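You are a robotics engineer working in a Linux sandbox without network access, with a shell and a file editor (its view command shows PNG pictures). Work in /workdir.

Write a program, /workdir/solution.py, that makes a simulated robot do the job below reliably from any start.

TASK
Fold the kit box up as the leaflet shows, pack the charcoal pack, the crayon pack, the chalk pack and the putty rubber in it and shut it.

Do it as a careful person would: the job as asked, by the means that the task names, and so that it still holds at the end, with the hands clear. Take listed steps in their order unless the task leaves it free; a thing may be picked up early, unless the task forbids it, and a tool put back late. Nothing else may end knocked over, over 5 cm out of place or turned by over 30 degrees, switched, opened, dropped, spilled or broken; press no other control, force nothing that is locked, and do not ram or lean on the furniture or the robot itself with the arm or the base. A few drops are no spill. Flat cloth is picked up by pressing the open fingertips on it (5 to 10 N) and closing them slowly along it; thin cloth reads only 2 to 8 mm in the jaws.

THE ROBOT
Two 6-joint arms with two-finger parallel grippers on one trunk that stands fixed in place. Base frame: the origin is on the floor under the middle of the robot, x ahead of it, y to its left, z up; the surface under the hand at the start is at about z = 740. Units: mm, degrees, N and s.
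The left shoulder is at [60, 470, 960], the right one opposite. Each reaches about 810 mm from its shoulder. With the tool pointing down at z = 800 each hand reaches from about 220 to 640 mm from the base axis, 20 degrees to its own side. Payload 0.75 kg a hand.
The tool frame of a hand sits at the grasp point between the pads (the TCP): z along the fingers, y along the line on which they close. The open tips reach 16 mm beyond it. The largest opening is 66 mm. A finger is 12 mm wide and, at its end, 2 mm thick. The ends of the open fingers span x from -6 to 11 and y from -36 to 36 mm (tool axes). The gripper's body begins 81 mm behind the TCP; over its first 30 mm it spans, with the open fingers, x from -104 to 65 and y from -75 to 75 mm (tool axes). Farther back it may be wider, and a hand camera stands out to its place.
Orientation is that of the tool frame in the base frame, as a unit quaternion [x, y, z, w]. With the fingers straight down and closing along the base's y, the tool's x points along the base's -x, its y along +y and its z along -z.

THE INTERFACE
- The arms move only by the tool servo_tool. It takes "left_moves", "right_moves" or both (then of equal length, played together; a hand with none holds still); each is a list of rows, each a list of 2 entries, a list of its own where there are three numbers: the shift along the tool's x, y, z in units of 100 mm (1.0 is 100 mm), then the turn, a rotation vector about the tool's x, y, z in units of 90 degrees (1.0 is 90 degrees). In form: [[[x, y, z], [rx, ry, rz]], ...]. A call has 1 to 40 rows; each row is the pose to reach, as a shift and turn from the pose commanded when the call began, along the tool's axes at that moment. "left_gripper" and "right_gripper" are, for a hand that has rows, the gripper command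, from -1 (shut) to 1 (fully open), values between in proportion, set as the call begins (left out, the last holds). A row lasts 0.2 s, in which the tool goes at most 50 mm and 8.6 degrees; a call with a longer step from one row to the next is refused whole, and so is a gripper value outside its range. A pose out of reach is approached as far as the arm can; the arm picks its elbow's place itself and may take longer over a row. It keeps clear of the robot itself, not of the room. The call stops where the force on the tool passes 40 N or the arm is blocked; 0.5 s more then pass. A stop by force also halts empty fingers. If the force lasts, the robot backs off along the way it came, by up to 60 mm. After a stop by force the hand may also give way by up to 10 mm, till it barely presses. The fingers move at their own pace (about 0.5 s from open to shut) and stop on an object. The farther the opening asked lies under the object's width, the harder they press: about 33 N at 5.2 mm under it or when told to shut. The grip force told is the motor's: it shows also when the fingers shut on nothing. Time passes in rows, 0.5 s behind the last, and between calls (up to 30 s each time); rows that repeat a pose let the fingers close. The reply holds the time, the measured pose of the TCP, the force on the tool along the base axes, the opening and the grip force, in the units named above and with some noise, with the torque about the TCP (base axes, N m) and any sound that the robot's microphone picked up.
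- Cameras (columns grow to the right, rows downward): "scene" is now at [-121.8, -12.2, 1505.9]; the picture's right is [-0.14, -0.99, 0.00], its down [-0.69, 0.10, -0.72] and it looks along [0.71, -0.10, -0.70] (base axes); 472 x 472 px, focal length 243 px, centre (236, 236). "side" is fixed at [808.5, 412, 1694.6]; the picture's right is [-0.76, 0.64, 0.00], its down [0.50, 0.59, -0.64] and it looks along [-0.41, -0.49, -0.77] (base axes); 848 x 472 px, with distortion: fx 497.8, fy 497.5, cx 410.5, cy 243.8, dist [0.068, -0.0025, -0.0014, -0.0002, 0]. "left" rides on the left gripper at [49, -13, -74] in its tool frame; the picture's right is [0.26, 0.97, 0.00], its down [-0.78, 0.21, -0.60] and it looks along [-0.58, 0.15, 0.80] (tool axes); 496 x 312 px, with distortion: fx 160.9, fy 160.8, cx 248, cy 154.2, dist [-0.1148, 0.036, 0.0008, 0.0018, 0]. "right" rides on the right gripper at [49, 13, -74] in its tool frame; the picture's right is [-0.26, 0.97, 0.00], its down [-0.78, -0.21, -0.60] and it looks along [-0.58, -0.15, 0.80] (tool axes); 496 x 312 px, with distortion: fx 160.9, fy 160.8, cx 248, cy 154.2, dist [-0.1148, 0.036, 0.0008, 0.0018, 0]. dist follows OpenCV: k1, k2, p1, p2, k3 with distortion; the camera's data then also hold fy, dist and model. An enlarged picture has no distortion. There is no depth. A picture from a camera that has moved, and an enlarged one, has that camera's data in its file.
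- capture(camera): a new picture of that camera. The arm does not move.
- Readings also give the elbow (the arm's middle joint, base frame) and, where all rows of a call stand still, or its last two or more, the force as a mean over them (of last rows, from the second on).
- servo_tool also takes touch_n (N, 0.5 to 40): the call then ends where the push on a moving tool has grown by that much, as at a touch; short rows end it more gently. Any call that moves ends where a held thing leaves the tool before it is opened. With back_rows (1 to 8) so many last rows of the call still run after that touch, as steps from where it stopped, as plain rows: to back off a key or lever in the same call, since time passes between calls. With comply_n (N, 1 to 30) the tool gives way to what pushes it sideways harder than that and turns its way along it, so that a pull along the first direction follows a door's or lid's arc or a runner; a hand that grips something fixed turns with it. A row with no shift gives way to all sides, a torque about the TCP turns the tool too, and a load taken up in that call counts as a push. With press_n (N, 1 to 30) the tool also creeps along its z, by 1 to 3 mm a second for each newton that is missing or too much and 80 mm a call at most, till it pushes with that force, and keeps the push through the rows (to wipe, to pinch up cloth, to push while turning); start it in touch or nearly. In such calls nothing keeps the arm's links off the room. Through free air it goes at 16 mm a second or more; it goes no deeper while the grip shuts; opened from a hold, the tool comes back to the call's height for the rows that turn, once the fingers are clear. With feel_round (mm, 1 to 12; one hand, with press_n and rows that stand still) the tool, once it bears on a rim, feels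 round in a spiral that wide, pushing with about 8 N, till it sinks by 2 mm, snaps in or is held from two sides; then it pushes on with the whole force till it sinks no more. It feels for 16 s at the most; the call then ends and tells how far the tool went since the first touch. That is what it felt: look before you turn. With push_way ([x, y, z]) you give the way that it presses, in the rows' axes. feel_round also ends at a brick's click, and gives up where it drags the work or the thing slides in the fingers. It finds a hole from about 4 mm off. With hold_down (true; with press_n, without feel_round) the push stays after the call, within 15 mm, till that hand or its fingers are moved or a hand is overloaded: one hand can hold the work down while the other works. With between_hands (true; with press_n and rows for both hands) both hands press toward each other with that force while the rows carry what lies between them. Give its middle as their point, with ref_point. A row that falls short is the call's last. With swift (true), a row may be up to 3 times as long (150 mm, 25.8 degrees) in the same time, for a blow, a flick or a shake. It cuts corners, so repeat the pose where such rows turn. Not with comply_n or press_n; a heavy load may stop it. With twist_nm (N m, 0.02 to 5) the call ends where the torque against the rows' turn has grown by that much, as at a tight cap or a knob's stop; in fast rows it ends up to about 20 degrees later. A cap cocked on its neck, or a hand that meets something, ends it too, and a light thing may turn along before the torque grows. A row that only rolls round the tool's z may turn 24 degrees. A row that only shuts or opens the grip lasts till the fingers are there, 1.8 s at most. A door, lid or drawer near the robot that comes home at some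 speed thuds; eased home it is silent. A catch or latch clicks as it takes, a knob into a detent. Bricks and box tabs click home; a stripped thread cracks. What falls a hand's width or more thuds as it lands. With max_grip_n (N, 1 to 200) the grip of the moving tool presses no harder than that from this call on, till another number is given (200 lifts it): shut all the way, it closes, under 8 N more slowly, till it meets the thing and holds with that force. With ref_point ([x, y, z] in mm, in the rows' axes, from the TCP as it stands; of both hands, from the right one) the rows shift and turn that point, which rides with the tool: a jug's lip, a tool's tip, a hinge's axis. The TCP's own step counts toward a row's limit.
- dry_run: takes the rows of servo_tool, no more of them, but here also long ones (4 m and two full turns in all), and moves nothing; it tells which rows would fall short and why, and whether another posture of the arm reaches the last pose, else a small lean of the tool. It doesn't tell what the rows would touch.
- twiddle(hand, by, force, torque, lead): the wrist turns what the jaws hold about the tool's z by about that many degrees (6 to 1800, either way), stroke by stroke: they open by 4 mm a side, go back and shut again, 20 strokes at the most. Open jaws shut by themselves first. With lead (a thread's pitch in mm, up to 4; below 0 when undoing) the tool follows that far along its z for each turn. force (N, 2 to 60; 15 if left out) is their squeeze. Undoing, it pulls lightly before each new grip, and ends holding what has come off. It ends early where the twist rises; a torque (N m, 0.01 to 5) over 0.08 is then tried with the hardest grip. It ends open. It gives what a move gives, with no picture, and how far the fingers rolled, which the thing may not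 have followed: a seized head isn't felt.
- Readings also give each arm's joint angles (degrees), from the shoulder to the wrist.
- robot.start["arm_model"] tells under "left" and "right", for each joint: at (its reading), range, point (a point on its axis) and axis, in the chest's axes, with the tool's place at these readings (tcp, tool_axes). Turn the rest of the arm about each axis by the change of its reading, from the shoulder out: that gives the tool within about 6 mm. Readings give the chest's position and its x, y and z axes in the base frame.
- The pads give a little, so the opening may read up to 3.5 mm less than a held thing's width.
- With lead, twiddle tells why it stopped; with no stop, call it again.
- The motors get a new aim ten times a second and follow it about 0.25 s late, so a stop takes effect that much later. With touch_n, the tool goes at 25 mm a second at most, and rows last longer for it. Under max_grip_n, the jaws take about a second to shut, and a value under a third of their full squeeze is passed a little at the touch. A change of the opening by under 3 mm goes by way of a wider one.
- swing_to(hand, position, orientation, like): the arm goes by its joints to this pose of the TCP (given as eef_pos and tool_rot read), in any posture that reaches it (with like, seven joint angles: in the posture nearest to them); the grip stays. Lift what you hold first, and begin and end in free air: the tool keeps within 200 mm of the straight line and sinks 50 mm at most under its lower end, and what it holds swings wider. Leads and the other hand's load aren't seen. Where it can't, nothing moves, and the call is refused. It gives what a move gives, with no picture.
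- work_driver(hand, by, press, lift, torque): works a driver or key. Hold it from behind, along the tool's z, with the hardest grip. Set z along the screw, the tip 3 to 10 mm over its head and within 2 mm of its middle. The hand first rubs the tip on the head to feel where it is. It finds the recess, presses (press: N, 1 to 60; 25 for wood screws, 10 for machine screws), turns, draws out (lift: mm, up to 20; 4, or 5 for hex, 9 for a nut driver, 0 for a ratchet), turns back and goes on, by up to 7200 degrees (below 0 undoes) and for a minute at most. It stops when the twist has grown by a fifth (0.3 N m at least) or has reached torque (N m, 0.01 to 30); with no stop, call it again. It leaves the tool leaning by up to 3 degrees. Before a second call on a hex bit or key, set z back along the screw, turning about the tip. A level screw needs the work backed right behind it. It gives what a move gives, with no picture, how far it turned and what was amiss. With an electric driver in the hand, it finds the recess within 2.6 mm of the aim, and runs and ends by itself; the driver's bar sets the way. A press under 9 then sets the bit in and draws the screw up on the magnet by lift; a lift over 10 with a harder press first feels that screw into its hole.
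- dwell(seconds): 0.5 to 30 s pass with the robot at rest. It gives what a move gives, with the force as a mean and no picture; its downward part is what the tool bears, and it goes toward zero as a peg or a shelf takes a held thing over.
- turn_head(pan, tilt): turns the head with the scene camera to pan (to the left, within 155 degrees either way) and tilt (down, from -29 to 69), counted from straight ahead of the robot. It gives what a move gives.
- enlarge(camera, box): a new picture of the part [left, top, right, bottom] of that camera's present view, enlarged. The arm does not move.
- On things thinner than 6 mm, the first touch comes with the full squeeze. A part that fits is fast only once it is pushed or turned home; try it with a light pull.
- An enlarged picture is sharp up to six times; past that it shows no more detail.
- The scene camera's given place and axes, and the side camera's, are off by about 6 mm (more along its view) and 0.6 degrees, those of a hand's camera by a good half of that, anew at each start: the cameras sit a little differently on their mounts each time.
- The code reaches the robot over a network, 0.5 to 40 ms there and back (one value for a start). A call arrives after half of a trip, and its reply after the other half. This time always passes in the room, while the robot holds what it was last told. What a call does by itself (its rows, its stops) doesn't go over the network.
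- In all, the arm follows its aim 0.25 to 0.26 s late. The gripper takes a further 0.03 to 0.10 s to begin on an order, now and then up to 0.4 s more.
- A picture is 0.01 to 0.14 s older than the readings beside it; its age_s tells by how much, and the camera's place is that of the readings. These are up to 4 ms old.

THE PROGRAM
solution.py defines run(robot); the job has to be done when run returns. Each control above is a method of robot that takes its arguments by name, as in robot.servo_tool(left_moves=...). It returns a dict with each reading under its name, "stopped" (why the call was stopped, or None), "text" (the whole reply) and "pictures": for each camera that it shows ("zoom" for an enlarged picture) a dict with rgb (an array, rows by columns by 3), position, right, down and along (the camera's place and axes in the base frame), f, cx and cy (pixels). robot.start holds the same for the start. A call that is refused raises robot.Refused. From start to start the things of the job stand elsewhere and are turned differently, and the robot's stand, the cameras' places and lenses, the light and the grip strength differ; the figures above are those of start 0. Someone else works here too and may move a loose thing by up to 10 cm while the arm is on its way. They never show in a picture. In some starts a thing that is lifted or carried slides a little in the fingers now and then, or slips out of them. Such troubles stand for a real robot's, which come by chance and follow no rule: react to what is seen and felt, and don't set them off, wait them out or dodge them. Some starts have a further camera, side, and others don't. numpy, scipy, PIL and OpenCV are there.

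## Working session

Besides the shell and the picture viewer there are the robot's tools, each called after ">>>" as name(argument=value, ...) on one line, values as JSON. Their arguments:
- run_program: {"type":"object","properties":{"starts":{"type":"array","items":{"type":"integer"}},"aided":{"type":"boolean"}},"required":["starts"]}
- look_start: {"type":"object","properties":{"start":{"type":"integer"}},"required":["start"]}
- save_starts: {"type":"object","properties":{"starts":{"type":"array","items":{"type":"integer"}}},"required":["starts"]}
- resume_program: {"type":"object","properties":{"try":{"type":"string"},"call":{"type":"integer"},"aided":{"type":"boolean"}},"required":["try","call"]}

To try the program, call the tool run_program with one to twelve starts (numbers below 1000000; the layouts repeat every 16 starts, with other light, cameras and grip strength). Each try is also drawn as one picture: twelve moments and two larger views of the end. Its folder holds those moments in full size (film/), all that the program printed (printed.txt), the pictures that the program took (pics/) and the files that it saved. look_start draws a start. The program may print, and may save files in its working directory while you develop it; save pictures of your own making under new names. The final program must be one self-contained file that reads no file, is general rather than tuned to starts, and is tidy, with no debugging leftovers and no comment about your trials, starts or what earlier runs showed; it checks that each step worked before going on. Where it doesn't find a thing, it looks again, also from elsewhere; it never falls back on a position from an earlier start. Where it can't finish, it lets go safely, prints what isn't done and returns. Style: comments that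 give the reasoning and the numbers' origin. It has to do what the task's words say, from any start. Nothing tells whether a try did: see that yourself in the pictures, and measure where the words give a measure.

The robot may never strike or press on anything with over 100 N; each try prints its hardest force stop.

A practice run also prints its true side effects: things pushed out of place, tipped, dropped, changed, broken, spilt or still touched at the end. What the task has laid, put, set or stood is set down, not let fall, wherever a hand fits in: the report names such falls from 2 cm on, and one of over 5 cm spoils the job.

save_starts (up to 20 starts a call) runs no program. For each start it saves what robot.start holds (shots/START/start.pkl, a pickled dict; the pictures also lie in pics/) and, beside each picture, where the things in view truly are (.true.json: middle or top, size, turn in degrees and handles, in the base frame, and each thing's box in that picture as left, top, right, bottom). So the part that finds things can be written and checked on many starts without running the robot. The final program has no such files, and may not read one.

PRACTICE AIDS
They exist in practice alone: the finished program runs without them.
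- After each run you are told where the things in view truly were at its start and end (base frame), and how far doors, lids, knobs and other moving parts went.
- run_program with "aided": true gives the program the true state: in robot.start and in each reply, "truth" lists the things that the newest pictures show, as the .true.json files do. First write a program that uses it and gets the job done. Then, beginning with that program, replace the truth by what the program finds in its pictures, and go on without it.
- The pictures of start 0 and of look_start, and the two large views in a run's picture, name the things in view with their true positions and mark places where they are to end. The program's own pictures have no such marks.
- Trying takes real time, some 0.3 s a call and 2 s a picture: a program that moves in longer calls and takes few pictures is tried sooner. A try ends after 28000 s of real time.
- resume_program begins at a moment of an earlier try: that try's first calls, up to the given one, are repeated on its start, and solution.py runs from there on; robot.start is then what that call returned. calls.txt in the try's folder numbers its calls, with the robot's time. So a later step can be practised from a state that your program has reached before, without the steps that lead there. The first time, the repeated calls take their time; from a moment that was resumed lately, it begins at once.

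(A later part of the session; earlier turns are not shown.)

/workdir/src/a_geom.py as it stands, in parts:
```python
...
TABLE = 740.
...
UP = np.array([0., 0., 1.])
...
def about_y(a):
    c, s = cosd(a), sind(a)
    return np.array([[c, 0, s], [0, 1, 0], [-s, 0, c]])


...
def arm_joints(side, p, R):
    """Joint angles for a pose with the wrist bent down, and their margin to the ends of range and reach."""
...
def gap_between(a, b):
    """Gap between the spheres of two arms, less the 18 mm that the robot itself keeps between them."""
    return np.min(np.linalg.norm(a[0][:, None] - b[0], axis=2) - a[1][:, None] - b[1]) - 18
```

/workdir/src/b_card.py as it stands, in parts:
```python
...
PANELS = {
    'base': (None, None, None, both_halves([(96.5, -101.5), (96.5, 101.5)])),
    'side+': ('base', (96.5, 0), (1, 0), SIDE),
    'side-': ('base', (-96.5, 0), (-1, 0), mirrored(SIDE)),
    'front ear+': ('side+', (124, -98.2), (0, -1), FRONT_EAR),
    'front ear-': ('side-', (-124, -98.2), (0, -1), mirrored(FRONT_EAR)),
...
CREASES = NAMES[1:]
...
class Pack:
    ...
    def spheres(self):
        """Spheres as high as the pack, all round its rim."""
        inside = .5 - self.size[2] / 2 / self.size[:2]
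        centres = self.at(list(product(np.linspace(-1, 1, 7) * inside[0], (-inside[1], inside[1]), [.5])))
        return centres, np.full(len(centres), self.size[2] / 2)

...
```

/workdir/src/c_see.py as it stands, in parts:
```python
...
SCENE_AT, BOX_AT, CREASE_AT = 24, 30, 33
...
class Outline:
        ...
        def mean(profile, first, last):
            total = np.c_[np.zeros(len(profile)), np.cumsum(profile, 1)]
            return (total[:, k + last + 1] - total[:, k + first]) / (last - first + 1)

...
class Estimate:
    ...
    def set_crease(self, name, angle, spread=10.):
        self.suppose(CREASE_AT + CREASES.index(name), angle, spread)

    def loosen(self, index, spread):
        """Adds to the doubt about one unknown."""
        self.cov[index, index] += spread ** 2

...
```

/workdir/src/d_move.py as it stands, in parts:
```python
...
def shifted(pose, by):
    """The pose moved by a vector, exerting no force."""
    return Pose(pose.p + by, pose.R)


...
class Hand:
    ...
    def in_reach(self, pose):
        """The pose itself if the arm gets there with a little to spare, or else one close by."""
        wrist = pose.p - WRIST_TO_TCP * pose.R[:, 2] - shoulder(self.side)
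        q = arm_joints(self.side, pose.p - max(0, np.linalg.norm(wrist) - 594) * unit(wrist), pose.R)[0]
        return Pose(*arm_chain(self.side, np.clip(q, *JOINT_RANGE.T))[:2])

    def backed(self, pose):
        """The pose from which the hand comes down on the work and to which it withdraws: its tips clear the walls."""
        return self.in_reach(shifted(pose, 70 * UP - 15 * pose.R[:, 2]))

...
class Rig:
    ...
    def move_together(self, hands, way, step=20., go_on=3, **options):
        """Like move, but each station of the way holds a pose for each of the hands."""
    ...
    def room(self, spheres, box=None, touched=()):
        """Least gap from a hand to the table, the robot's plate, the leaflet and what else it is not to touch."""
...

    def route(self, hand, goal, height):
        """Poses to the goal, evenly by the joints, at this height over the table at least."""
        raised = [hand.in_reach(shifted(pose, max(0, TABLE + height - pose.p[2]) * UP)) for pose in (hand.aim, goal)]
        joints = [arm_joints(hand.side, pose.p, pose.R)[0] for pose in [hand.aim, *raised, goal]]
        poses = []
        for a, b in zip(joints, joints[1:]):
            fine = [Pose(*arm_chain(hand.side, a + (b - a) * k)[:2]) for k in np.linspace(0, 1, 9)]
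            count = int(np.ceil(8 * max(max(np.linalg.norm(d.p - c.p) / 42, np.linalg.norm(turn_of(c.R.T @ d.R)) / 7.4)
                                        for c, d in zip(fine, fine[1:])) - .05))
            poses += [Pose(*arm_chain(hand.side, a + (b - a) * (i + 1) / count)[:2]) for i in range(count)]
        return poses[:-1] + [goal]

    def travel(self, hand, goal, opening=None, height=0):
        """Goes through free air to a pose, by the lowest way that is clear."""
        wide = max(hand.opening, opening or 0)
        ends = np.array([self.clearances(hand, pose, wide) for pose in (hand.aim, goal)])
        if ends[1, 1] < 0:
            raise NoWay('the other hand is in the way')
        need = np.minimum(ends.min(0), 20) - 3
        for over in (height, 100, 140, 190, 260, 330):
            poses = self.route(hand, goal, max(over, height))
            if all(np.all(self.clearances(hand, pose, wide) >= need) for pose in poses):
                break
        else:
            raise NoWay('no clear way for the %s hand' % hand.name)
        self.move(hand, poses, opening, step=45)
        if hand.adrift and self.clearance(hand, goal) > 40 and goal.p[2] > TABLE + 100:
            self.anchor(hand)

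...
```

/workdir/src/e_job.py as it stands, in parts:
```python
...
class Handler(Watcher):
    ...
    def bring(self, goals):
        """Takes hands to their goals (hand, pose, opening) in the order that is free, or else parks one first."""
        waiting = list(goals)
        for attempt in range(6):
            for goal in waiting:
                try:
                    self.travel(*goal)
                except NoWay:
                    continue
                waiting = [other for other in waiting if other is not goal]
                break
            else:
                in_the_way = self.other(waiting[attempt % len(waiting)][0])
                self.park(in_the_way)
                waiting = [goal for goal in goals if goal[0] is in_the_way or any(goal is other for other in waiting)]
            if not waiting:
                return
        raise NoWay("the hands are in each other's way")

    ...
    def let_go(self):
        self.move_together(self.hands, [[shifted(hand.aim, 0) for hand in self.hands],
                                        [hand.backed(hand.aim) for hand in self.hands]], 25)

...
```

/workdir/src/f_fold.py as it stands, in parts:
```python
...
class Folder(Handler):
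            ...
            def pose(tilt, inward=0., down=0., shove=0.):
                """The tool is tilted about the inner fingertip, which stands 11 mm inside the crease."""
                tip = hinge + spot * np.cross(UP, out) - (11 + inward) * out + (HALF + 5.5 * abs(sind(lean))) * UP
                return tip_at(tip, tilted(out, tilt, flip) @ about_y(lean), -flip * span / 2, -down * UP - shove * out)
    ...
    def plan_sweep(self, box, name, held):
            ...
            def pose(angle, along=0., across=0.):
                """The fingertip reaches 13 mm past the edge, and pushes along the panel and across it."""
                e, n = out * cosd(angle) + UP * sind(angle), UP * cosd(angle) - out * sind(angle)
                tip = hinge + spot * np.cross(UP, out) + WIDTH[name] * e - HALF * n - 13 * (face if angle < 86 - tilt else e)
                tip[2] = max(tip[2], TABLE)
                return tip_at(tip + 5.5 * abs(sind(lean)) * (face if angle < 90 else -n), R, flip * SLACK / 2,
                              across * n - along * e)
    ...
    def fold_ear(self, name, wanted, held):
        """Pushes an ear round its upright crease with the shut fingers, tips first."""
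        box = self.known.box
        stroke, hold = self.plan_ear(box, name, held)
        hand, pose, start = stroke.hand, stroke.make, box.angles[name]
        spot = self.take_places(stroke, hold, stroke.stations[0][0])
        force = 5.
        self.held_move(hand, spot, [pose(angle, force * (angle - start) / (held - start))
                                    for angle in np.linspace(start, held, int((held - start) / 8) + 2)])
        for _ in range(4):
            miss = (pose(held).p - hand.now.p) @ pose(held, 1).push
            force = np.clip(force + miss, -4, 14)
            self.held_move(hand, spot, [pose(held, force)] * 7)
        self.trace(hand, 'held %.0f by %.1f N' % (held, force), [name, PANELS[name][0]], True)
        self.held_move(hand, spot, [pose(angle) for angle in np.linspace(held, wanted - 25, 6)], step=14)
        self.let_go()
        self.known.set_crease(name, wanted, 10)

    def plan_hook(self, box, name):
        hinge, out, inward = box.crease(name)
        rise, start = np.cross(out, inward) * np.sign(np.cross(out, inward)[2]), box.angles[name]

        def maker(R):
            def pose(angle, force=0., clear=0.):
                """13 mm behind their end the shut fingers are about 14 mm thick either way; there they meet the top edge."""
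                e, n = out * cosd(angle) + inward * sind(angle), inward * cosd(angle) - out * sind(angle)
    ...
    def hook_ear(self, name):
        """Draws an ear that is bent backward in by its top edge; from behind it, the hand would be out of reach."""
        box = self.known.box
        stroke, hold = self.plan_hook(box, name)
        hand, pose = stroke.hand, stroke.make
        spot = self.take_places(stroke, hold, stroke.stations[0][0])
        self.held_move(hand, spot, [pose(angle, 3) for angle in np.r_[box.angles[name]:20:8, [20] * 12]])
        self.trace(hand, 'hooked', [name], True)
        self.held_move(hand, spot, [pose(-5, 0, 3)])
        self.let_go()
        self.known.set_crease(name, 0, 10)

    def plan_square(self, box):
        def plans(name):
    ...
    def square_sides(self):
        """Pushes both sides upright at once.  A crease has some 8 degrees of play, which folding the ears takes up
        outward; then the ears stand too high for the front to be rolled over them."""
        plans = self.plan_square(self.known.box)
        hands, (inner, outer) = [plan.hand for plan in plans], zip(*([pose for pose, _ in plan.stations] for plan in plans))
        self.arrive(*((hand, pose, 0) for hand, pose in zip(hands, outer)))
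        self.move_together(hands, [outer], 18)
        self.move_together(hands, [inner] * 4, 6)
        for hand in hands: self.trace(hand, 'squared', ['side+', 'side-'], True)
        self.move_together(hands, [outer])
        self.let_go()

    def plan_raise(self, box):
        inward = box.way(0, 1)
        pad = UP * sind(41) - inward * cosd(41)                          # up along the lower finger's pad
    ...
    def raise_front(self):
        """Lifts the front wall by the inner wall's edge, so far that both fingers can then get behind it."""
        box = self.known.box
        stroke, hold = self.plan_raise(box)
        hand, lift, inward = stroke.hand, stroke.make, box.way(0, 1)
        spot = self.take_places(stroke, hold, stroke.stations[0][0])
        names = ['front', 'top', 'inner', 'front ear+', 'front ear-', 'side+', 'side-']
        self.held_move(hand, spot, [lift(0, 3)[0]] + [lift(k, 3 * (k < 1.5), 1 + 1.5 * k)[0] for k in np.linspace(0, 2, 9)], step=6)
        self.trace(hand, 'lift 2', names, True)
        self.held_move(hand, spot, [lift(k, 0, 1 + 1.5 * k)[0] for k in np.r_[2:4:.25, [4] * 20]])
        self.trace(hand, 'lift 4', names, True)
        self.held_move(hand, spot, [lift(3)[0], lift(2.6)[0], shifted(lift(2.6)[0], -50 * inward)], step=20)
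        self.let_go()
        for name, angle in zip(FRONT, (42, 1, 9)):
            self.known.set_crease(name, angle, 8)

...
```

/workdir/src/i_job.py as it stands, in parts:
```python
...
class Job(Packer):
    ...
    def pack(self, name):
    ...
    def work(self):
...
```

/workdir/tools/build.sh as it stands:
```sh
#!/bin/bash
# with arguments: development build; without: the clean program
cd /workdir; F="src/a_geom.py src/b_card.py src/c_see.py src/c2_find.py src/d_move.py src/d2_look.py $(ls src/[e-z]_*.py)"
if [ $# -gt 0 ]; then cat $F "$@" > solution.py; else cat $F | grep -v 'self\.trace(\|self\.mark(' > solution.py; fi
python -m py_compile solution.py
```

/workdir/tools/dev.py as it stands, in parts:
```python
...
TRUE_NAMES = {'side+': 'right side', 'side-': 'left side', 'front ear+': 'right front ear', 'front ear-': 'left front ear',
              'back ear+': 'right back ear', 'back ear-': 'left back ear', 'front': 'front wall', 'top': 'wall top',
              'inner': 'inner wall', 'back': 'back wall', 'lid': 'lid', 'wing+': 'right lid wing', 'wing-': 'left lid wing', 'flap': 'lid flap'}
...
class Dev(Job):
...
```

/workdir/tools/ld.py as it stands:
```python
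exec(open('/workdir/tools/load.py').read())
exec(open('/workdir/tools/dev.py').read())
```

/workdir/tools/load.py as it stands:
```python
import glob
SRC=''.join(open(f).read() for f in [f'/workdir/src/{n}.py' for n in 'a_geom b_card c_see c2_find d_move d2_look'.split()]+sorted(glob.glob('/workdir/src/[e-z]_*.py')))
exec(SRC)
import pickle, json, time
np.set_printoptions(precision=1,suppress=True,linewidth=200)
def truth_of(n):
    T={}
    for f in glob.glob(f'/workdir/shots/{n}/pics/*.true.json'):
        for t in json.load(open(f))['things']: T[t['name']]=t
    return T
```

```bash
cd /workdir; grep -B4 -A3 "out of reach\|each other's way\|not in the right hand" runs/072_start*/trace.txt | sed 's/runs.072_start//; s/.trace.txt//; s/front ear/fe/g; s/back ear/be/g; s/side/s/g; s/  */ /g; s/\[ /[/g; s/\.0\b//g' | cut -c1-150; cat src/h_packs.py
```

```text
400-[94] l tilted: e [3. -2. -2.] F [-14. 9. 19.] w 50 s-=28
400-STOP 95 stopped in row 6 (left hand): the held thing left the tool; the commanded pose is now the measured one ['take:2385', 'take:2171', 'crack:1
400-[109] look [410. 38.] -175 err [5.5 1.2] 0.4 | s- 8/9
400-== 109 t=211 real=232 fold s-, crack s+
400:fold s-: the hands are in each other's way
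400-[115] withdraw
400-[130] look [410. 38.] -175 err [5.7 1.2] 0.3
400-== 130 t=267 real=296 fold s-, crack s+
--
401-[53] measure cray [370. 444.] err [9.2 -1. ] -1 z 748 tilt 0
401-== 53 t=101 real=105 move the chalk pack
401-[55] measure chal [408. -420.] err [0.1 -9.6] -0 z 750 tilt 0
401-[58] r gripped chalk pack: e [2. 2. -2.] F [-0. 0. 2.] w 0
401:move the chalk pack: the pack is not in the right hand
401-[58] withdraw
401-[72] look [433. 53.] 165 err [4.3 -7.3] -0.3
401-== 72 t=129 real=137 move the putty rubber
--
401-[278] l hooked: e [-1. 1. 1.] F [8. -6. 1.] w 0 fe+=16
401-[289] look [477. 60.] 179 err [4.2 -6.2] 0.2 | fe+ 4/4
401-== 289 t=560 real=611 fold be-, fold fe+, hook be+
401-[293] confirm 0.9 235/309 99/116
401:fold fe+: a pose is out of reach
401-[293] withdraw
401-[306] look [477. 60.] 179 err [4. -6.1] 0.2 | fe+ 8/4
401-== 306 t=584 real=635 fold be-, fold fe+, hook be+
--
403-[266] confirm 2.1 267/317 103/115
403-[274] r held 141 by -1.3 N: e [-0. 2. -1.] F [0. -0. 3.] w 0 fe+=143 s+=80
403-[285] look [383. -58.] -8 err [-2.5 1.2] 0.2 | fe+ 85/84
403-== 285 t=583 real=617 hook be-, hook fe-
403:hook be-: the hands are in each other's way
403-[291] withdraw
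403-[305] look [383. -58.] -8 err [-2.7 1.1] 0.3
403-== 305 t=628 real=653 hook be-, hook fe-
--
406-[53] measure chal [515. -440.] err [-2. 0.] 0 z 750 tilt 0
406-== 53 t=99 real=103 move the putty rubber
406-[55] measure putt [438. -394.] err [0.7 -2.5] 89 z 749 tilt 0
406-[58] r gripped putty rubber: e [-0. 0. -1.] F [0. 1. 7.] w 45
406:move the putty rubber: the pack is not in the right hand
406-[58] withdraw
406-[76] look [375. 61.] 176 err [-1.7 -0.4] 0.3
406-== 76 t=136 real=142 move the putty rubber
--
407-roll the front: stopped in row 23 (left hand): the force on the tool passed its limit at 40 N (the readings are from after the stop); the commande
407-[653] withdraw
407-[672] look [432. 48.] 174 err [6.2 -7.6] -1.5 | s- 82/87 | top 59/46 FIX | inner 49/60 FIX
407-== 672 t=1300 real=1482 square the ss
407:square the ss: the hands are in each other's way
407-[678] withdraw
407-[692] look [432. 48.] 174 err [6.3 -7.6] -1.5
407-== 692 t=1348 real=1521 square the ss


# ---------------------------------------------------------------------------------------------------- packing
# Where the blank and the low-leaning hands pass while it is folded, with its front toward +y: x and y from, to.
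WORK_ZONE = np.array([(190, 635, -390, 270), (275, 560, 270, 350), (335, 505, 350, 390)])
# The rows of packs lie across the box.  They keep clear of the wings (|u| < 78) and of the flap as it is tucked in
# (v > -64), and leave 11 mm between them for a fingertip.  For each pack: its middle toward the robot, and its yaw.
ROWS = [(36, {'charcoal pack': (0, 0)}), (52, {'crayon pack': (25, 0)}),
        (46, {'chalk pack': (31, 0), 'putty rubber': (-42, 90)})]


def carried(pose, pack, goal):
    """The pose that is to the pack at the goal as this one is to the pack here."""
    R = goal.axes @ pack.axes.T
    return Pose(goal.origin + R @ (pose.p - pack.origin), R @ pose.R)


class Packer(Closer):

    def seek(self, name):
        """Looks for a pack with the scene camera, and then with the hands', also where the plate or the box hide it."""
        self.overview()
        box = self.known.box
        spots = [(hand, np.array([x, y * hand.side, TABLE])) for x, y in
                 ((215, 420), (215, 200), (560, 480), (600, 200), (380, 560), (300, 50)) for hand in self.hands]
        for hand, spot in spots + [(hand, box.at(0, 0)) for hand in self.hands]:
            if name in self.packs:
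                return
            self.park(self.other(hand))
            for pose in self.viewpoints(hand, [spot], 1):
                self.travel(hand, pose, OPEN, height=85)
                self.note_packs(self.picture(hand.name), [name])
        if name not in self.packs:
            raise Trouble('the %s is not to be seen' % name)

    def plan_carry(self, pack, goals, box):
        """The grip across a pack that also lets the hand lay it down at one of the goals (pack, cost), either way round."""
        plans = []
        for hand, axis, flip, lean, off in product(self.hands, (1, 0), (1, -1), (0, 10, -10, 20, -20, 32, -32), (0, .18, -.18)):
            tip = pack.origin + off * pack.size[1 - axis] * pack.axes[:, 1 - axis] + (4 + 5.5 * abs(sind(lean))) * UP
            take = tip_at(tip, tool_frame(-UP, flip * pack.axes[:, axis]) @ about_y(lean))
            if pack.size[axis] < OPEN - 10 and hand.margin(take) > 0:
                plans += [Plan(hand, [(take, box), (carried(take, pack, laid), box)], pack.size[axis] + 6,
                               cost + abs(lean) / 5 + 10 * abs(off), laid)
                          for goal, cost in goals for laid in (goal, Pack(goal.name, goal.origin, goal.yaw + 180))]
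        return self.best(plans, [pack.name, 'base', 'lid', 'front', 'top', 'inner'][:6 if box.angles['front'] < 8 else 3])

    def measure(self, hand, pack):
        """Enters where the hand's camera shows a pack to be, near where it is thought to be."""
        view = self.picture(hand.name)
        found = fit_pack(view, view.pose(self.known.state), pack, self.known.box)
        if found is None:
            self.packs.pop(pack.name, None)
            raise Trouble('the %s is not where it was' % pack.name)
        self.packs[pack.name] = found
        return found

    def carry(self, name, goals):
        """Picks a pack up and lays it down at one of the goals."""
        for _ in range(3):
            pack = self.packs[name]
            plan = self.plan_carry(pack, goals, self.known.box)
            hand, take = plan.hand, plan.stations[0][0]
            self.make_room(plan)
            self.bring([(hand, hand.backed(take), OPEN)])
            found = self.measure(hand, pack)
            take = carried(take, pack, Pack(name, found.origin, pack.yaw + wrap(found.yaw - pack.yaw, 180)))
            if np.linalg.norm(found.origin - pack.origin) < 12 and abs(wrap(found.yaw - pack.yaw, 180)) < 12:
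                break
        else:
            raise Trouble('the %s does not stay where it is' % name)
        width = plan.opening - 6
        wide = max([opening for opening in np.minimum(width + np.array([12, 18, 26]), OPEN)
                    if self.room(hand.spheres(take, opening), touched=[name, 'base', 'lid']) > 0], default=plan.opening)
        self.move(hand, [shifted(take, 25 * UP)], wide)
        self.lower(hand, take)
        self.move(hand, [take] * 7, 0, max_grip_n=20)
        self.trace(hand, 'gripped ' + name)
        centres, radii = self.packs.pop(name).spheres()
        hand.load = Load(((centres - take.p) @ take.R, radii), width, take)
        self.set_down(hand, plan.stations[1][0])
        self.measure(hand, plan.make)

    def lower(self, hand, pose):
        """Goes down to a pose, and makes sure that nothing has held the hand up."""
        self.move(hand, [pose] * 2, step=10)
        if hand.now.p[2] > pose.p[2] + 7:
            raise Trouble('the %s hand has met something' % hand.name)

    def check_load(self, hand):
        """The pads give by up to 3.5 mm."""
        if not -6 < hand.width - hand.load.width < 4:
            raise Trouble('the pack is not in the %s hand' % hand.name)

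    def set_down(self, hand, put):
        """Carries the load, no higher than it must, and lays it down at a pose."""
        def above(pose):
            return hand.backed(pose) if self.in_box(pose.p) else hand.in_reach(shifted(pose, 35 * UP))

        self.check_load(hand)
        self.move(hand, [above(shifted(hand.aim, min(0, hand.load.taken.p[2] - hand.aim.p[2]) * UP))], step=14)
        self.check_load(hand)
        self.bring([(hand, above(put), None)])
        self.check_load(hand)
        if self.in_box(put.p):
            self.lower(hand, shifted(put, 40 * UP))                  # just below the walls' top
        self.lower(hand, shifted(put, 6 * UP))
        self.move(hand, [put._replace(push=-2 * UP)] * 2, step=3)
        self.trace(hand, 'laid')
        self.release(hand)

    def release(self, hand):
        hand.load = None
        self.move(hand, [shifted(hand.aim, 0)] * 3, hand.width + 9, max_grip_n=200)
        self.move(hand, [shifted(hand.aim, 22 * UP), hand.backed(hand.aim)], step=14)
        self.move(hand, [hand.aim], OPEN)

    def in_box(self, point):
        return self.known.box.angles['side+'] > 45 and np.all(np.abs(self.known.box.local(point)[:2]) < 100)

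    def intrusion(self, pack, goal):
        """How far a pack reaches into the work zone, or into the way by which the box is to slide to a goal."""
        box, (x, y, _) = self.known.box, pack.spheres()[0].T[..., None]
        y, (x0, x1, y0, y1) = y * np.sign(goal.way(0, -1)[1]), WORK_ZONE.T
        return max(np.max(np.min([x - x0, x1 - x, y - y0, y1 - y], 0)) + 9,
                   30 - min(np.min(box.toward(goal, k).gaps(pack.spheres())) for k in np.linspace(0, 1, 7)))

    def free_spots(self, name, goal):
        """The free spots on the table (pack, cost) that are most out of the way, near the pack and easy to reach."""
        here, (near, right, left), found = self.packs[name], self.table, []
        for x, y, yaw in product(range(260, 631, 37), range(-620, 621, 20), (0, 90)):
            pack = Pack(name, (x, y, TABLE), yaw)
            spheres, corners = pack.spheres(), pack.corners()
            if (abs(y) > 280 and corners[:, 0].min() > max(near + 15, 225) and self.leaflet_gap(spheres) > 45
                    and right + 15 < corners[:, 1].min() and corners[:, 1].max() < left - 15
                    and all(np.min(other.gaps(spheres)) > 35 for other in self.packs.values() if other is not here)
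                    and np.min(self.known.box.gaps(spheres)) > 30):
                reach = np.linalg.norm((pack.origin - shoulder(np.sign(y)))[:2])
                found.append((pack, max(self.intrusion(pack, goal), -15) / 2 + max(abs(reach - 400) - 110, 0) / 10
                              + np.linalg.norm(pack.origin - here.origin) / 80 + 30 * (y * here.origin[1] < 0)))
        return sorted(found, key=lambda spot: spot[1])[:10]

    def set_aside(self, name, goal):
        """Moves a pack to a free spot.  One that no hand can grip is slid there, or part of the way, under the fingertips."""
        spots = self.free_spots(name, goal)
        try:
            return self.carry(name, spots)
        except NoPlan:
            pack, box = self.packs[name], self.known.box
        top = pack.at([0, 0, 1])
        plan = self.best([Plan(hand, [(shut_tip(top + k * 70 * unit(goal - top), R), box) for k in (0, 1)], 0, cost)
                          for hand in self.hands for goal in [np.array([400, 450 * hand.side, top[2]])]
                          for R, cost in leaning(hand, top, (0, 20, 35, 50), (0, 30, -30))], [name])
        hand, (start, end) = plan.hand, [pose for pose, _ in plan.stations]
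        self.make_room(plan)
        self.bring([(hand, hand.backed(start), 0)])
        self.move(hand, [shifted(start, 8 * UP), start._replace(push=-8 * UP), end._replace(push=-8 * UP)], step=12)
        self.move(hand, [end, hand.backed(end)])
        del self.packs[name]

    def slots(self, box):
        """Where each pack is to lie.  Each hand fills the rows at its own end of the box."""
        if not self.stowed:
            self.rows = sorted(ROWS, key=lambda row: np.mean([box.local(self.packs[name].origin)[1] > 0 for name in row[1]])
                               + .1 * ('crayon pack' in row[1]) * np.sign(-box.local(self.packs['crayon pack'].origin)[1]))
        slots, v, near = {}, -64, -np.sign(box.way(1, 0)[0])
        for width, row in self.rows:
            slots.update({name: Pack(name, box.at(near * u, v + width / 2, CARD_TOP), box.yaw + yaw)
                          for name, (u, yaw) in row.items()})
            v += width + 11
        return slots

    def stow(self, name):
        self.stowed.pop(name, None)
        self.carry(name, [(self.slots(self.known.box)[name], 0)])
        self.enter(self.packs[name])

    def enter(self, pack):
        """Counts a pack as stowed if it lies clear of where the wings and the flap come down."""
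        box = self.known.box
        u, v, _ = box.local(pack.corners()).T
        if np.all((np.abs(u) < 84) & (v > -73) & (v < 102)):
            self.stowed[pack.name] = box.local(pack.origin), pack.yaw - box.yaw
```

```bash
cd /workdir; export OMP_NUM_THREADS=1 OPENBLAS_NUM_THREADS=1; cat >> tools/ld.py <<'E'
def at_mark(run, mark):
    class R: pass
    return Dev(R(), (run, mark))
E
cat > /tmp/way.py <<'E'
exec(open('/workdir/tools/ld.py').read())
for run, mark, f in (('072_start400',109,lambda d:d.plan_sweep(d.known.box,'side-',153)),('072_start403',285,lambda d:d.plan_hook(d.known.box,'back ear-')),('072_start407',672,lambda d:d.plan_square(d.known.box))):
    d=at_mark(run,mark); d.failures=0
    a,b=f(d)
    for k in (0,1):
        pa=a.stations[k][0]; pb=b.stations[min(k,len(b.stations)-1)][0]
        print(run,k,'gap',round(gap_between(a.hand.spheres(pa,a.opening),b.hand.spheres(pb,b.opening))),'backed',round(gap_between(a.hand.spheres(a.hand.backed(pa),a.opening),b.hand.spheres(b.hand.backed(pb),b.opening))),
          'wide',round(gap_between(a.hand.spheres(a.hand.backed(pa),66),b.hand.spheres(b.hand.backed(pb),66))), 'room',[round(d.room(p.hand.spheres(p.hand.backed(q),66))) for p,q in ((a,pa),(b,pb))])
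    def fake(hand,poses,opening=None,step=0):
        hand.aim=poses[-1]; hand.read=arm_joints(hand.side,hand.aim.p,hand.aim.R)[0]-hand.zero; hand.joints=hand.read; hand.adrift=False
        if opening is not None: hand.opening=opening
        print('   move',hand.name,hand.aim.p)
    d.move=fake; tr=d.travel
    def travel(hand,*a,**k):
        try: tr(hand,*a,**k)
        except NoWay as e: print('   ',hand.name,e); raise
    d.travel=travel
    k=1 if 'start407' in run else 0
    try: d.bring([(b.hand,b.hand.backed(b.stations[k][0]),0),(a.hand,a.hand.backed(a.stations[k][0]),a.opening)])
    except NoWay as e: print(e)
E
python /tmp/way.py
```

```text
072_start400 0 gap 76 backed 90 wide 76 room [76, 68]
072_start400 1 gap 63 backed 77 wide 61 room [96, 68]
   move right [412.2  33.7 840.1]
    left no clear way for the left hand
   move right [ 280. -540. 1030.]
   move right [412.2  33.7 840.1]
    left no clear way for the left hand
   move right [ 280. -540. 1030.]
   move right [412.2  33.7 840.1]
    left no clear way for the left hand
   move right [ 280. -540. 1030.]
the hands are in each other's way
072_start403 0 gap 28 backed 28 wide 19 room [36, 72]
072_start403 1 gap 24 backed 24 wide 15 room [70, 72]
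   move right [385.5 -59.3 844. ]
    left no clear way for the left hand
   move right [ 280. -540. 1030.]
   move right [385.5 -59.3 844. ]
    left no clear way for the left hand
   move right [ 280. -540. 1030.]
   move right [385.5 -59.3 844. ]
    left no clear way for the left hand
   move right [ 280. -540. 1030.]
the hands are in each other's way
072_start407 0 gap 85 backed 87 wide 87 room [64, 56]
072_start407 1 gap 118 backed 115 wide 115 room [53, 54]
   move left [553.6 100.9 876.5]
   move right [314.5  14.  880.5]
```

```bash
cd /workdir; export OMP_NUM_THREADS=1 OPENBLAS_NUM_THREADS=1; python - <<'E'
p='src/d_move.py'; s=open(p).read()
s=s.replace('''    def route(self, hand, goal, height):
        """Poses to the goal, evenly by the joints, at this height over the table at least."""
        raised = [hand.in_reach(shifted(pose, max(0, TABLE + height - pose.p[2]) * UP)) for pose in (hand.aim, goal)]
        joints = [arm_joints(hand.side, pose.p, pose.R)[0] for pose in [hand.aim, *raised, goal]]
''','''    def route(self, hand, goal, height, aside):
        """Poses to the goal, evenly by the joints, at this height over the table at least.

        With aside, the arm takes up its new posture that many degrees off to its own side, away from the other arm.
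        """
        raised = [hand.in_reach(shifted(pose, max(0, TABLE + height - pose.p[2]) * UP)) for pose in (hand.aim, goal)]
        joints = [arm_joints(hand.side, pose.p, pose.R)[0] for pose in [hand.aim, *raised, goal]]
        if aside:
            pan = min(joints[1][0], joints[2][0], max(joints[1][0], joints[2][0]) - aside)
            joints[2:2] = [np.r_[pan, q[1:]] for q in joints[1:3]]
''')
s=s.replace('''        for over in (height, 100, 140, 190, 260, 330):
            poses = self.route(hand, goal, max(over, height))
''','''        for aside, over in product((0, 30), (height, 100, 140, 190, 260, 330)):
            poses = self.route(hand, goal, max(over, height), aside)
''')
open(p,'w').write(s)
p='src/e_job.py'; s=open(p).read()
s=s.replace('''                waiting = [goal for goal in goals if goal[0] is in_the_way or any(goal is other for other in waiting)]
''','''                waiting = [goal for goal in waiting if goal[0] is not in_the_way] + [goal for goal in goals if goal[0] is in_the_way]
''')
open(p,'w').write(s)
p='src/h_packs.py'; s=open(p).read()
s=s.replace('''        centres, radii = self.packs.pop(name).spheres()
''','''        if pack.size[0] < width + 10 and hand.width > pack.size[:2].mean() - 1.5:    # nearly square, it is easily mistaken
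            width = pack.size[0]
        elif pack.size[0] < width + 10:
            width = pack.size[1]
        centres, radii = self.packs.pop(name).spheres()
''')
open(p,'w').write(s)
p='src/f_fold.py'; s=open(p).read()
s=s.replace('''        self.known.set_crease(name, wanted, 10)

    def plan_hook''','''        self.known.set_crease(name, wanted, 10)
        self.unsettle(PANELS[name][0])

    def unsettle(self, *names):
        """A push on a neighbour moves a crease within its play of some 8 degrees."""
        for name in names:
            self.known.loosen(CREASE_AT + CREASES.index(name), 4)

    def plan_hook''')
s=s.replace('''        self.known.set_crease(name, 0, 10)
''','''        self.known.set_crease(name, 0, 10)
        self.unsettle(PANELS[name][0])
''')
s=s.replace('''        self.move_together(hands, [outer])
        self.let_go()
''','''        self.move_together(hands, [outer])
        self.let_go()
        for name in ('side+', 'side-'):
            self.known.set_crease(name, 90, 2)
''')
open(p,'w').write(s)
E
python /tmp/way.py; python - <<'E'
exec(open('/workdir/tools/ld.py').read())
print(arm_joints(1,np.array([400,100,850.]),about_y(180))[0],arm_joints(-1,np.array([400,-100,850.]),about_y(180))[0])
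E
```

```text
072_start400 0 gap 76 backed 90 wide 76 room [76, 68]
072_start400 1 gap 63 backed 77 wide 61 room [96, 68]
   move right [412.2  33.7 840.1]
   move left [535.6 126.1 843. ]
072_start403 0 gap 28 backed 28 wide 19 room [36, 72]
072_start403 1 gap 24 backed 24 wide 15 room [70, 72]
   move right [385.5 -59.3 844. ]
   move left [270.8  69.7 882.9]
072_start407 0 gap 85 backed 87 wide 87 room [64, 56]
072_start407 1 gap 118 backed 115 wide 115 room [53, 54]
   move left [553.6 100.9 876.5]
   move right [314.5  14.  880.5]
[47.4 36.4 76.4 -0.  67.2 47.4] [47.4 36.4 76.4 -0.  67.2 47.4]
```

```bash
cd /workdir; export OMP_NUM_THREADS=1 OPENBLAS_NUM_THREADS=1; python - <<'E'
p='src/h_packs.py'; s=open(p).read()
a=s.index("        if pack.size[0] < width + 10 and"); b=s.index("        centres, radii = self.packs.pop(name).spheres()")
s=s[:a]+'''        # Length and width of the nearly square rubber are easily mistaken, and either will do.
        width = min((size for size in pack.size[:2] if abs(size - width) < 10), key=lambda size: abs(size - 1.5 - hand.width))
'''+s[b:]
open(p,'w').write(s)
E
cat > tools/x1.py <<'E'
FIX = False
LIMIT_S = 2100

@quiet
def run(robot):
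    d = Dev(robot)
    advance = d.advance
    Dev.advance = lambda s: s.t < LIMIT_S and advance()
    d.work(); d.mark('end')
E
cp tools/x1.py tools/x_full.py; tools/build.sh tools/dev.py tools/x1.py; cat tools/mock2.py | head -60; timeout 500 python tools/mock2.py 0 | tail -3; tail -3 /tmp/mock/trace.txt | cut -c1-200
```

```text
"""kinematic stand-in with a flat-shaded rendering: catches crashes before a real try"""
import sys, pickle, json, glob, runpy, numpy as np, cv2, os
from scipy.spatial.transform import Rotation as Rot
G={}; exec(open('/workdir/solution.py').read(),G)
class Refused(Exception): pass
class Mock:
    Refused=Refused
    def __init__(s,n):
        s.start=pickle.load(open(f'/workdir/shots/{n}/start.pkl','rb')); s.t=0; s.st={}; s.mount={}; s.calls=0
        T={t['name']:t for f in glob.glob(f'/workdir/shots/{n}/pics/*.true.json') for t in json.load(open(f))['things']}
        s.box=G['Box'](*T['kit box']['centre'][:2],T['kit box']['yaw'],{}); s.follow=None; s.hold={}
        s.packs={k:G['Pack'](k,(*T[k]['centre'][:2],740),T[k]['yaw']) for k in G['PACKS']}
        for h,side in (('left',1),('right',-1)):
            p,R=np.array(s.start[h+'_eef_pos']),Rot.from_quat(s.start[h+'_tool_rot']).as_matrix(); q=G['arm_joints'](side,p,R)[0]
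            cp,cR=G['arm_chain'](side,q-G['joint_load'](side,q)[0])[:2]; s.st[h]=dict(p=cp,R=cR,w=66.,qm=q,side=side)
            c=s.start['pictures'][h]; s.mount[h]=((np.array(c['position'])-p)@R,R.T@np.column_stack([c['right'],c['down'],c['along']]))
    def upd(s,h):
        a=s.st[h]; q,m=G['arm_joints'](a['side'],a['p'],a['R'])
        if m<-4: print('!! limit',h,q,m)
        sag,f=G['joint_load'](a['side'],q); a['qm']=np.clip(a['qm'],q+sag-f,q+sag+f)
    def pose(s,h): return G['arm_chain'](s.st[h]['side'],s.st[h]['qm'])[:2]
    def reply(s):
        s.calls+=1; r=dict(s.start); r['t']=s.t; r['text']=''; r['pictures']={}
        for h,a in s.st.items():
            p,R=s.pose(h); low=min((p+R@np.array([2.5,k*a['w']/2,16]))[2] for k in (-1,1)); d=max(0,743-low)
            r[h+'_eef_pos']=(p+[0,0,d]).tolist(); r[h+'_tool_rot']=Rot.from_matrix(R).as_quat().tolist(); r[h+'_width']=a['w']; r[h+'_ft_force']=[0,0,d]
        return r
    def swing_to(s,hand,position,orientation,like=None):
        a=s.st[hand]; a['p']=np.array(position); a['R']=Rot.from_quat(orientation).as_matrix(); s.upd(hand); s.t+=1; return s.reply()
    def servo_tool(s,**kw):
        for h,a in s.st.items():
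            if h+'_moves' not in kw: continue
            p0,R0=a['p'],a['R']; assert 1<=len(kw[h+'_moves'])<=40
            for t,w in kw[h+'_moves']:
                p=p0+R0@np.array(t)*100; R=R0@Rot.from_rotvec(np.array(w)*np.pi/2).as_matrix()
                if np.linalg.norm(p-a['p'])>50 or np.degrees(Rot.from_matrix(a['R'].T@R).magnitude())>8.6: raise Refused('row too long')
                a['p'],a['R']=p,R; s.upd(h)
            if h in s.hold:
                k,o,A=s.hold[h]; p,R=s.pose(h); B=R@A; s.packs[k]=G['Pack'](k,p+R@o,np.degrees(np.arctan2(B[1,0],B[0,0])))
            if h+'_gripper' in kw:
                a['w']=(kw[h+'_gripper']+1)*33; p,R=s.pose(h); s.hold.pop(h,None); a['w']=52 if kw.get('max_grip_n')==15 and a['w']>20 else a['w']
                for k,q in s.packs.items():
                    if a['w']<1 and np.linalg.norm(q.origin+[0,0,18]-p)<30 and kw.get('max_grip_n')==20:
                        a['w']=q.size[int(abs(R[:,1]@q.axes[:,1])>.7)]-1; s.hold[h]=k,(q.origin-p)@R,R.T@q.axes
            n=len(kw[h+'_moves'])
        s.t+=.5+.2*n; return s.reply()
    def draw(s,c):
        import gc
        if s.follow is None: s.follow=[o for o in gc.get_objects() if isinstance(o,G['Rig'])][0]
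        if s.follow.box_found and getattr(s,'want',None) is not None: s.box=s.want; s.want=None
        box=G['Box'](*s.box.origin[:2],s.box.yaw,s.follow.known.box.angles)
        _=s.follow.known.box if s.follow.box_found and s.calls>45 else s.box
        H,W=c['rgb'].shape[:2]; im=np.zeros((H,W,3),np.uint8); im[:]=(90,110,135); A=np.column_stack([c['right'],c['down'],c['along']])
        uv=np.stack(np.meshgrid(np.arange(W)+.5,np.arange(H)+.5),-1).reshape(-1,2); rays=np.c_[(uv-[c['cx'],c['cy']])/c['f'],np.ones(len(uv))]@A.T
        im.reshape(-1,3)[np.isfinite(box.first_hit(np.array(c['position']),rays))]=(170,135,95)
        for k,col in zip(s.packs,((60,58,58),(190,75,60),(60,120,60),(215,165,65))):
            d=(s.packs[k].corners()-c['position'])@A
            if d[:,2].min()>10: cv2.fillConvexPoly(im,cv2.convexHull(np.int32((d[:,:2]/d[:,2:]*c['f']+[c['cx']-.5,c['cy']-.5])*16)),col,shift=4)
        return dict({k:v for k,v in c.items() if k not in('dist','fy')},rgb=im)
    def capture(s,camera):
TypeError: pf() missing 1 required positional argument: 'u'

mock ok, t= 665.4999999999998 calls 369
  File "<string>", line 2103, in press
TypeError: pf() missing 1 required positional argument: 'u'
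```

```bash
cd /workdir; export OMP_NUM_THREADS=1 OPENBLAS_NUM_THREADS=1; grep -n "pf" tools/mock2.py; sed -i 's/def pf(s,u)/def pf(s)/; s/def pf(self,u)/def pf(self)/; s/(s,u); /(s); /' tools/mock2.py;  grep -n "pf" tools/mock2.py
```

```text
75:    def pf(j,u): op(j,u); j.clicks=2
76:    G['Job'].press_front=pf; G['LIMIT_S']=1e9; G['run'](m); print('mock ok, t=',m.t,'calls',m.calls)
75:    def pf(j,u): op(j,u); j.clicks=2
76:    G['Job'].press_front=pf; G['LIMIT_S']=1e9; G['run'](m); print('mock ok, t=',m.t,'calls',m.calls)
```

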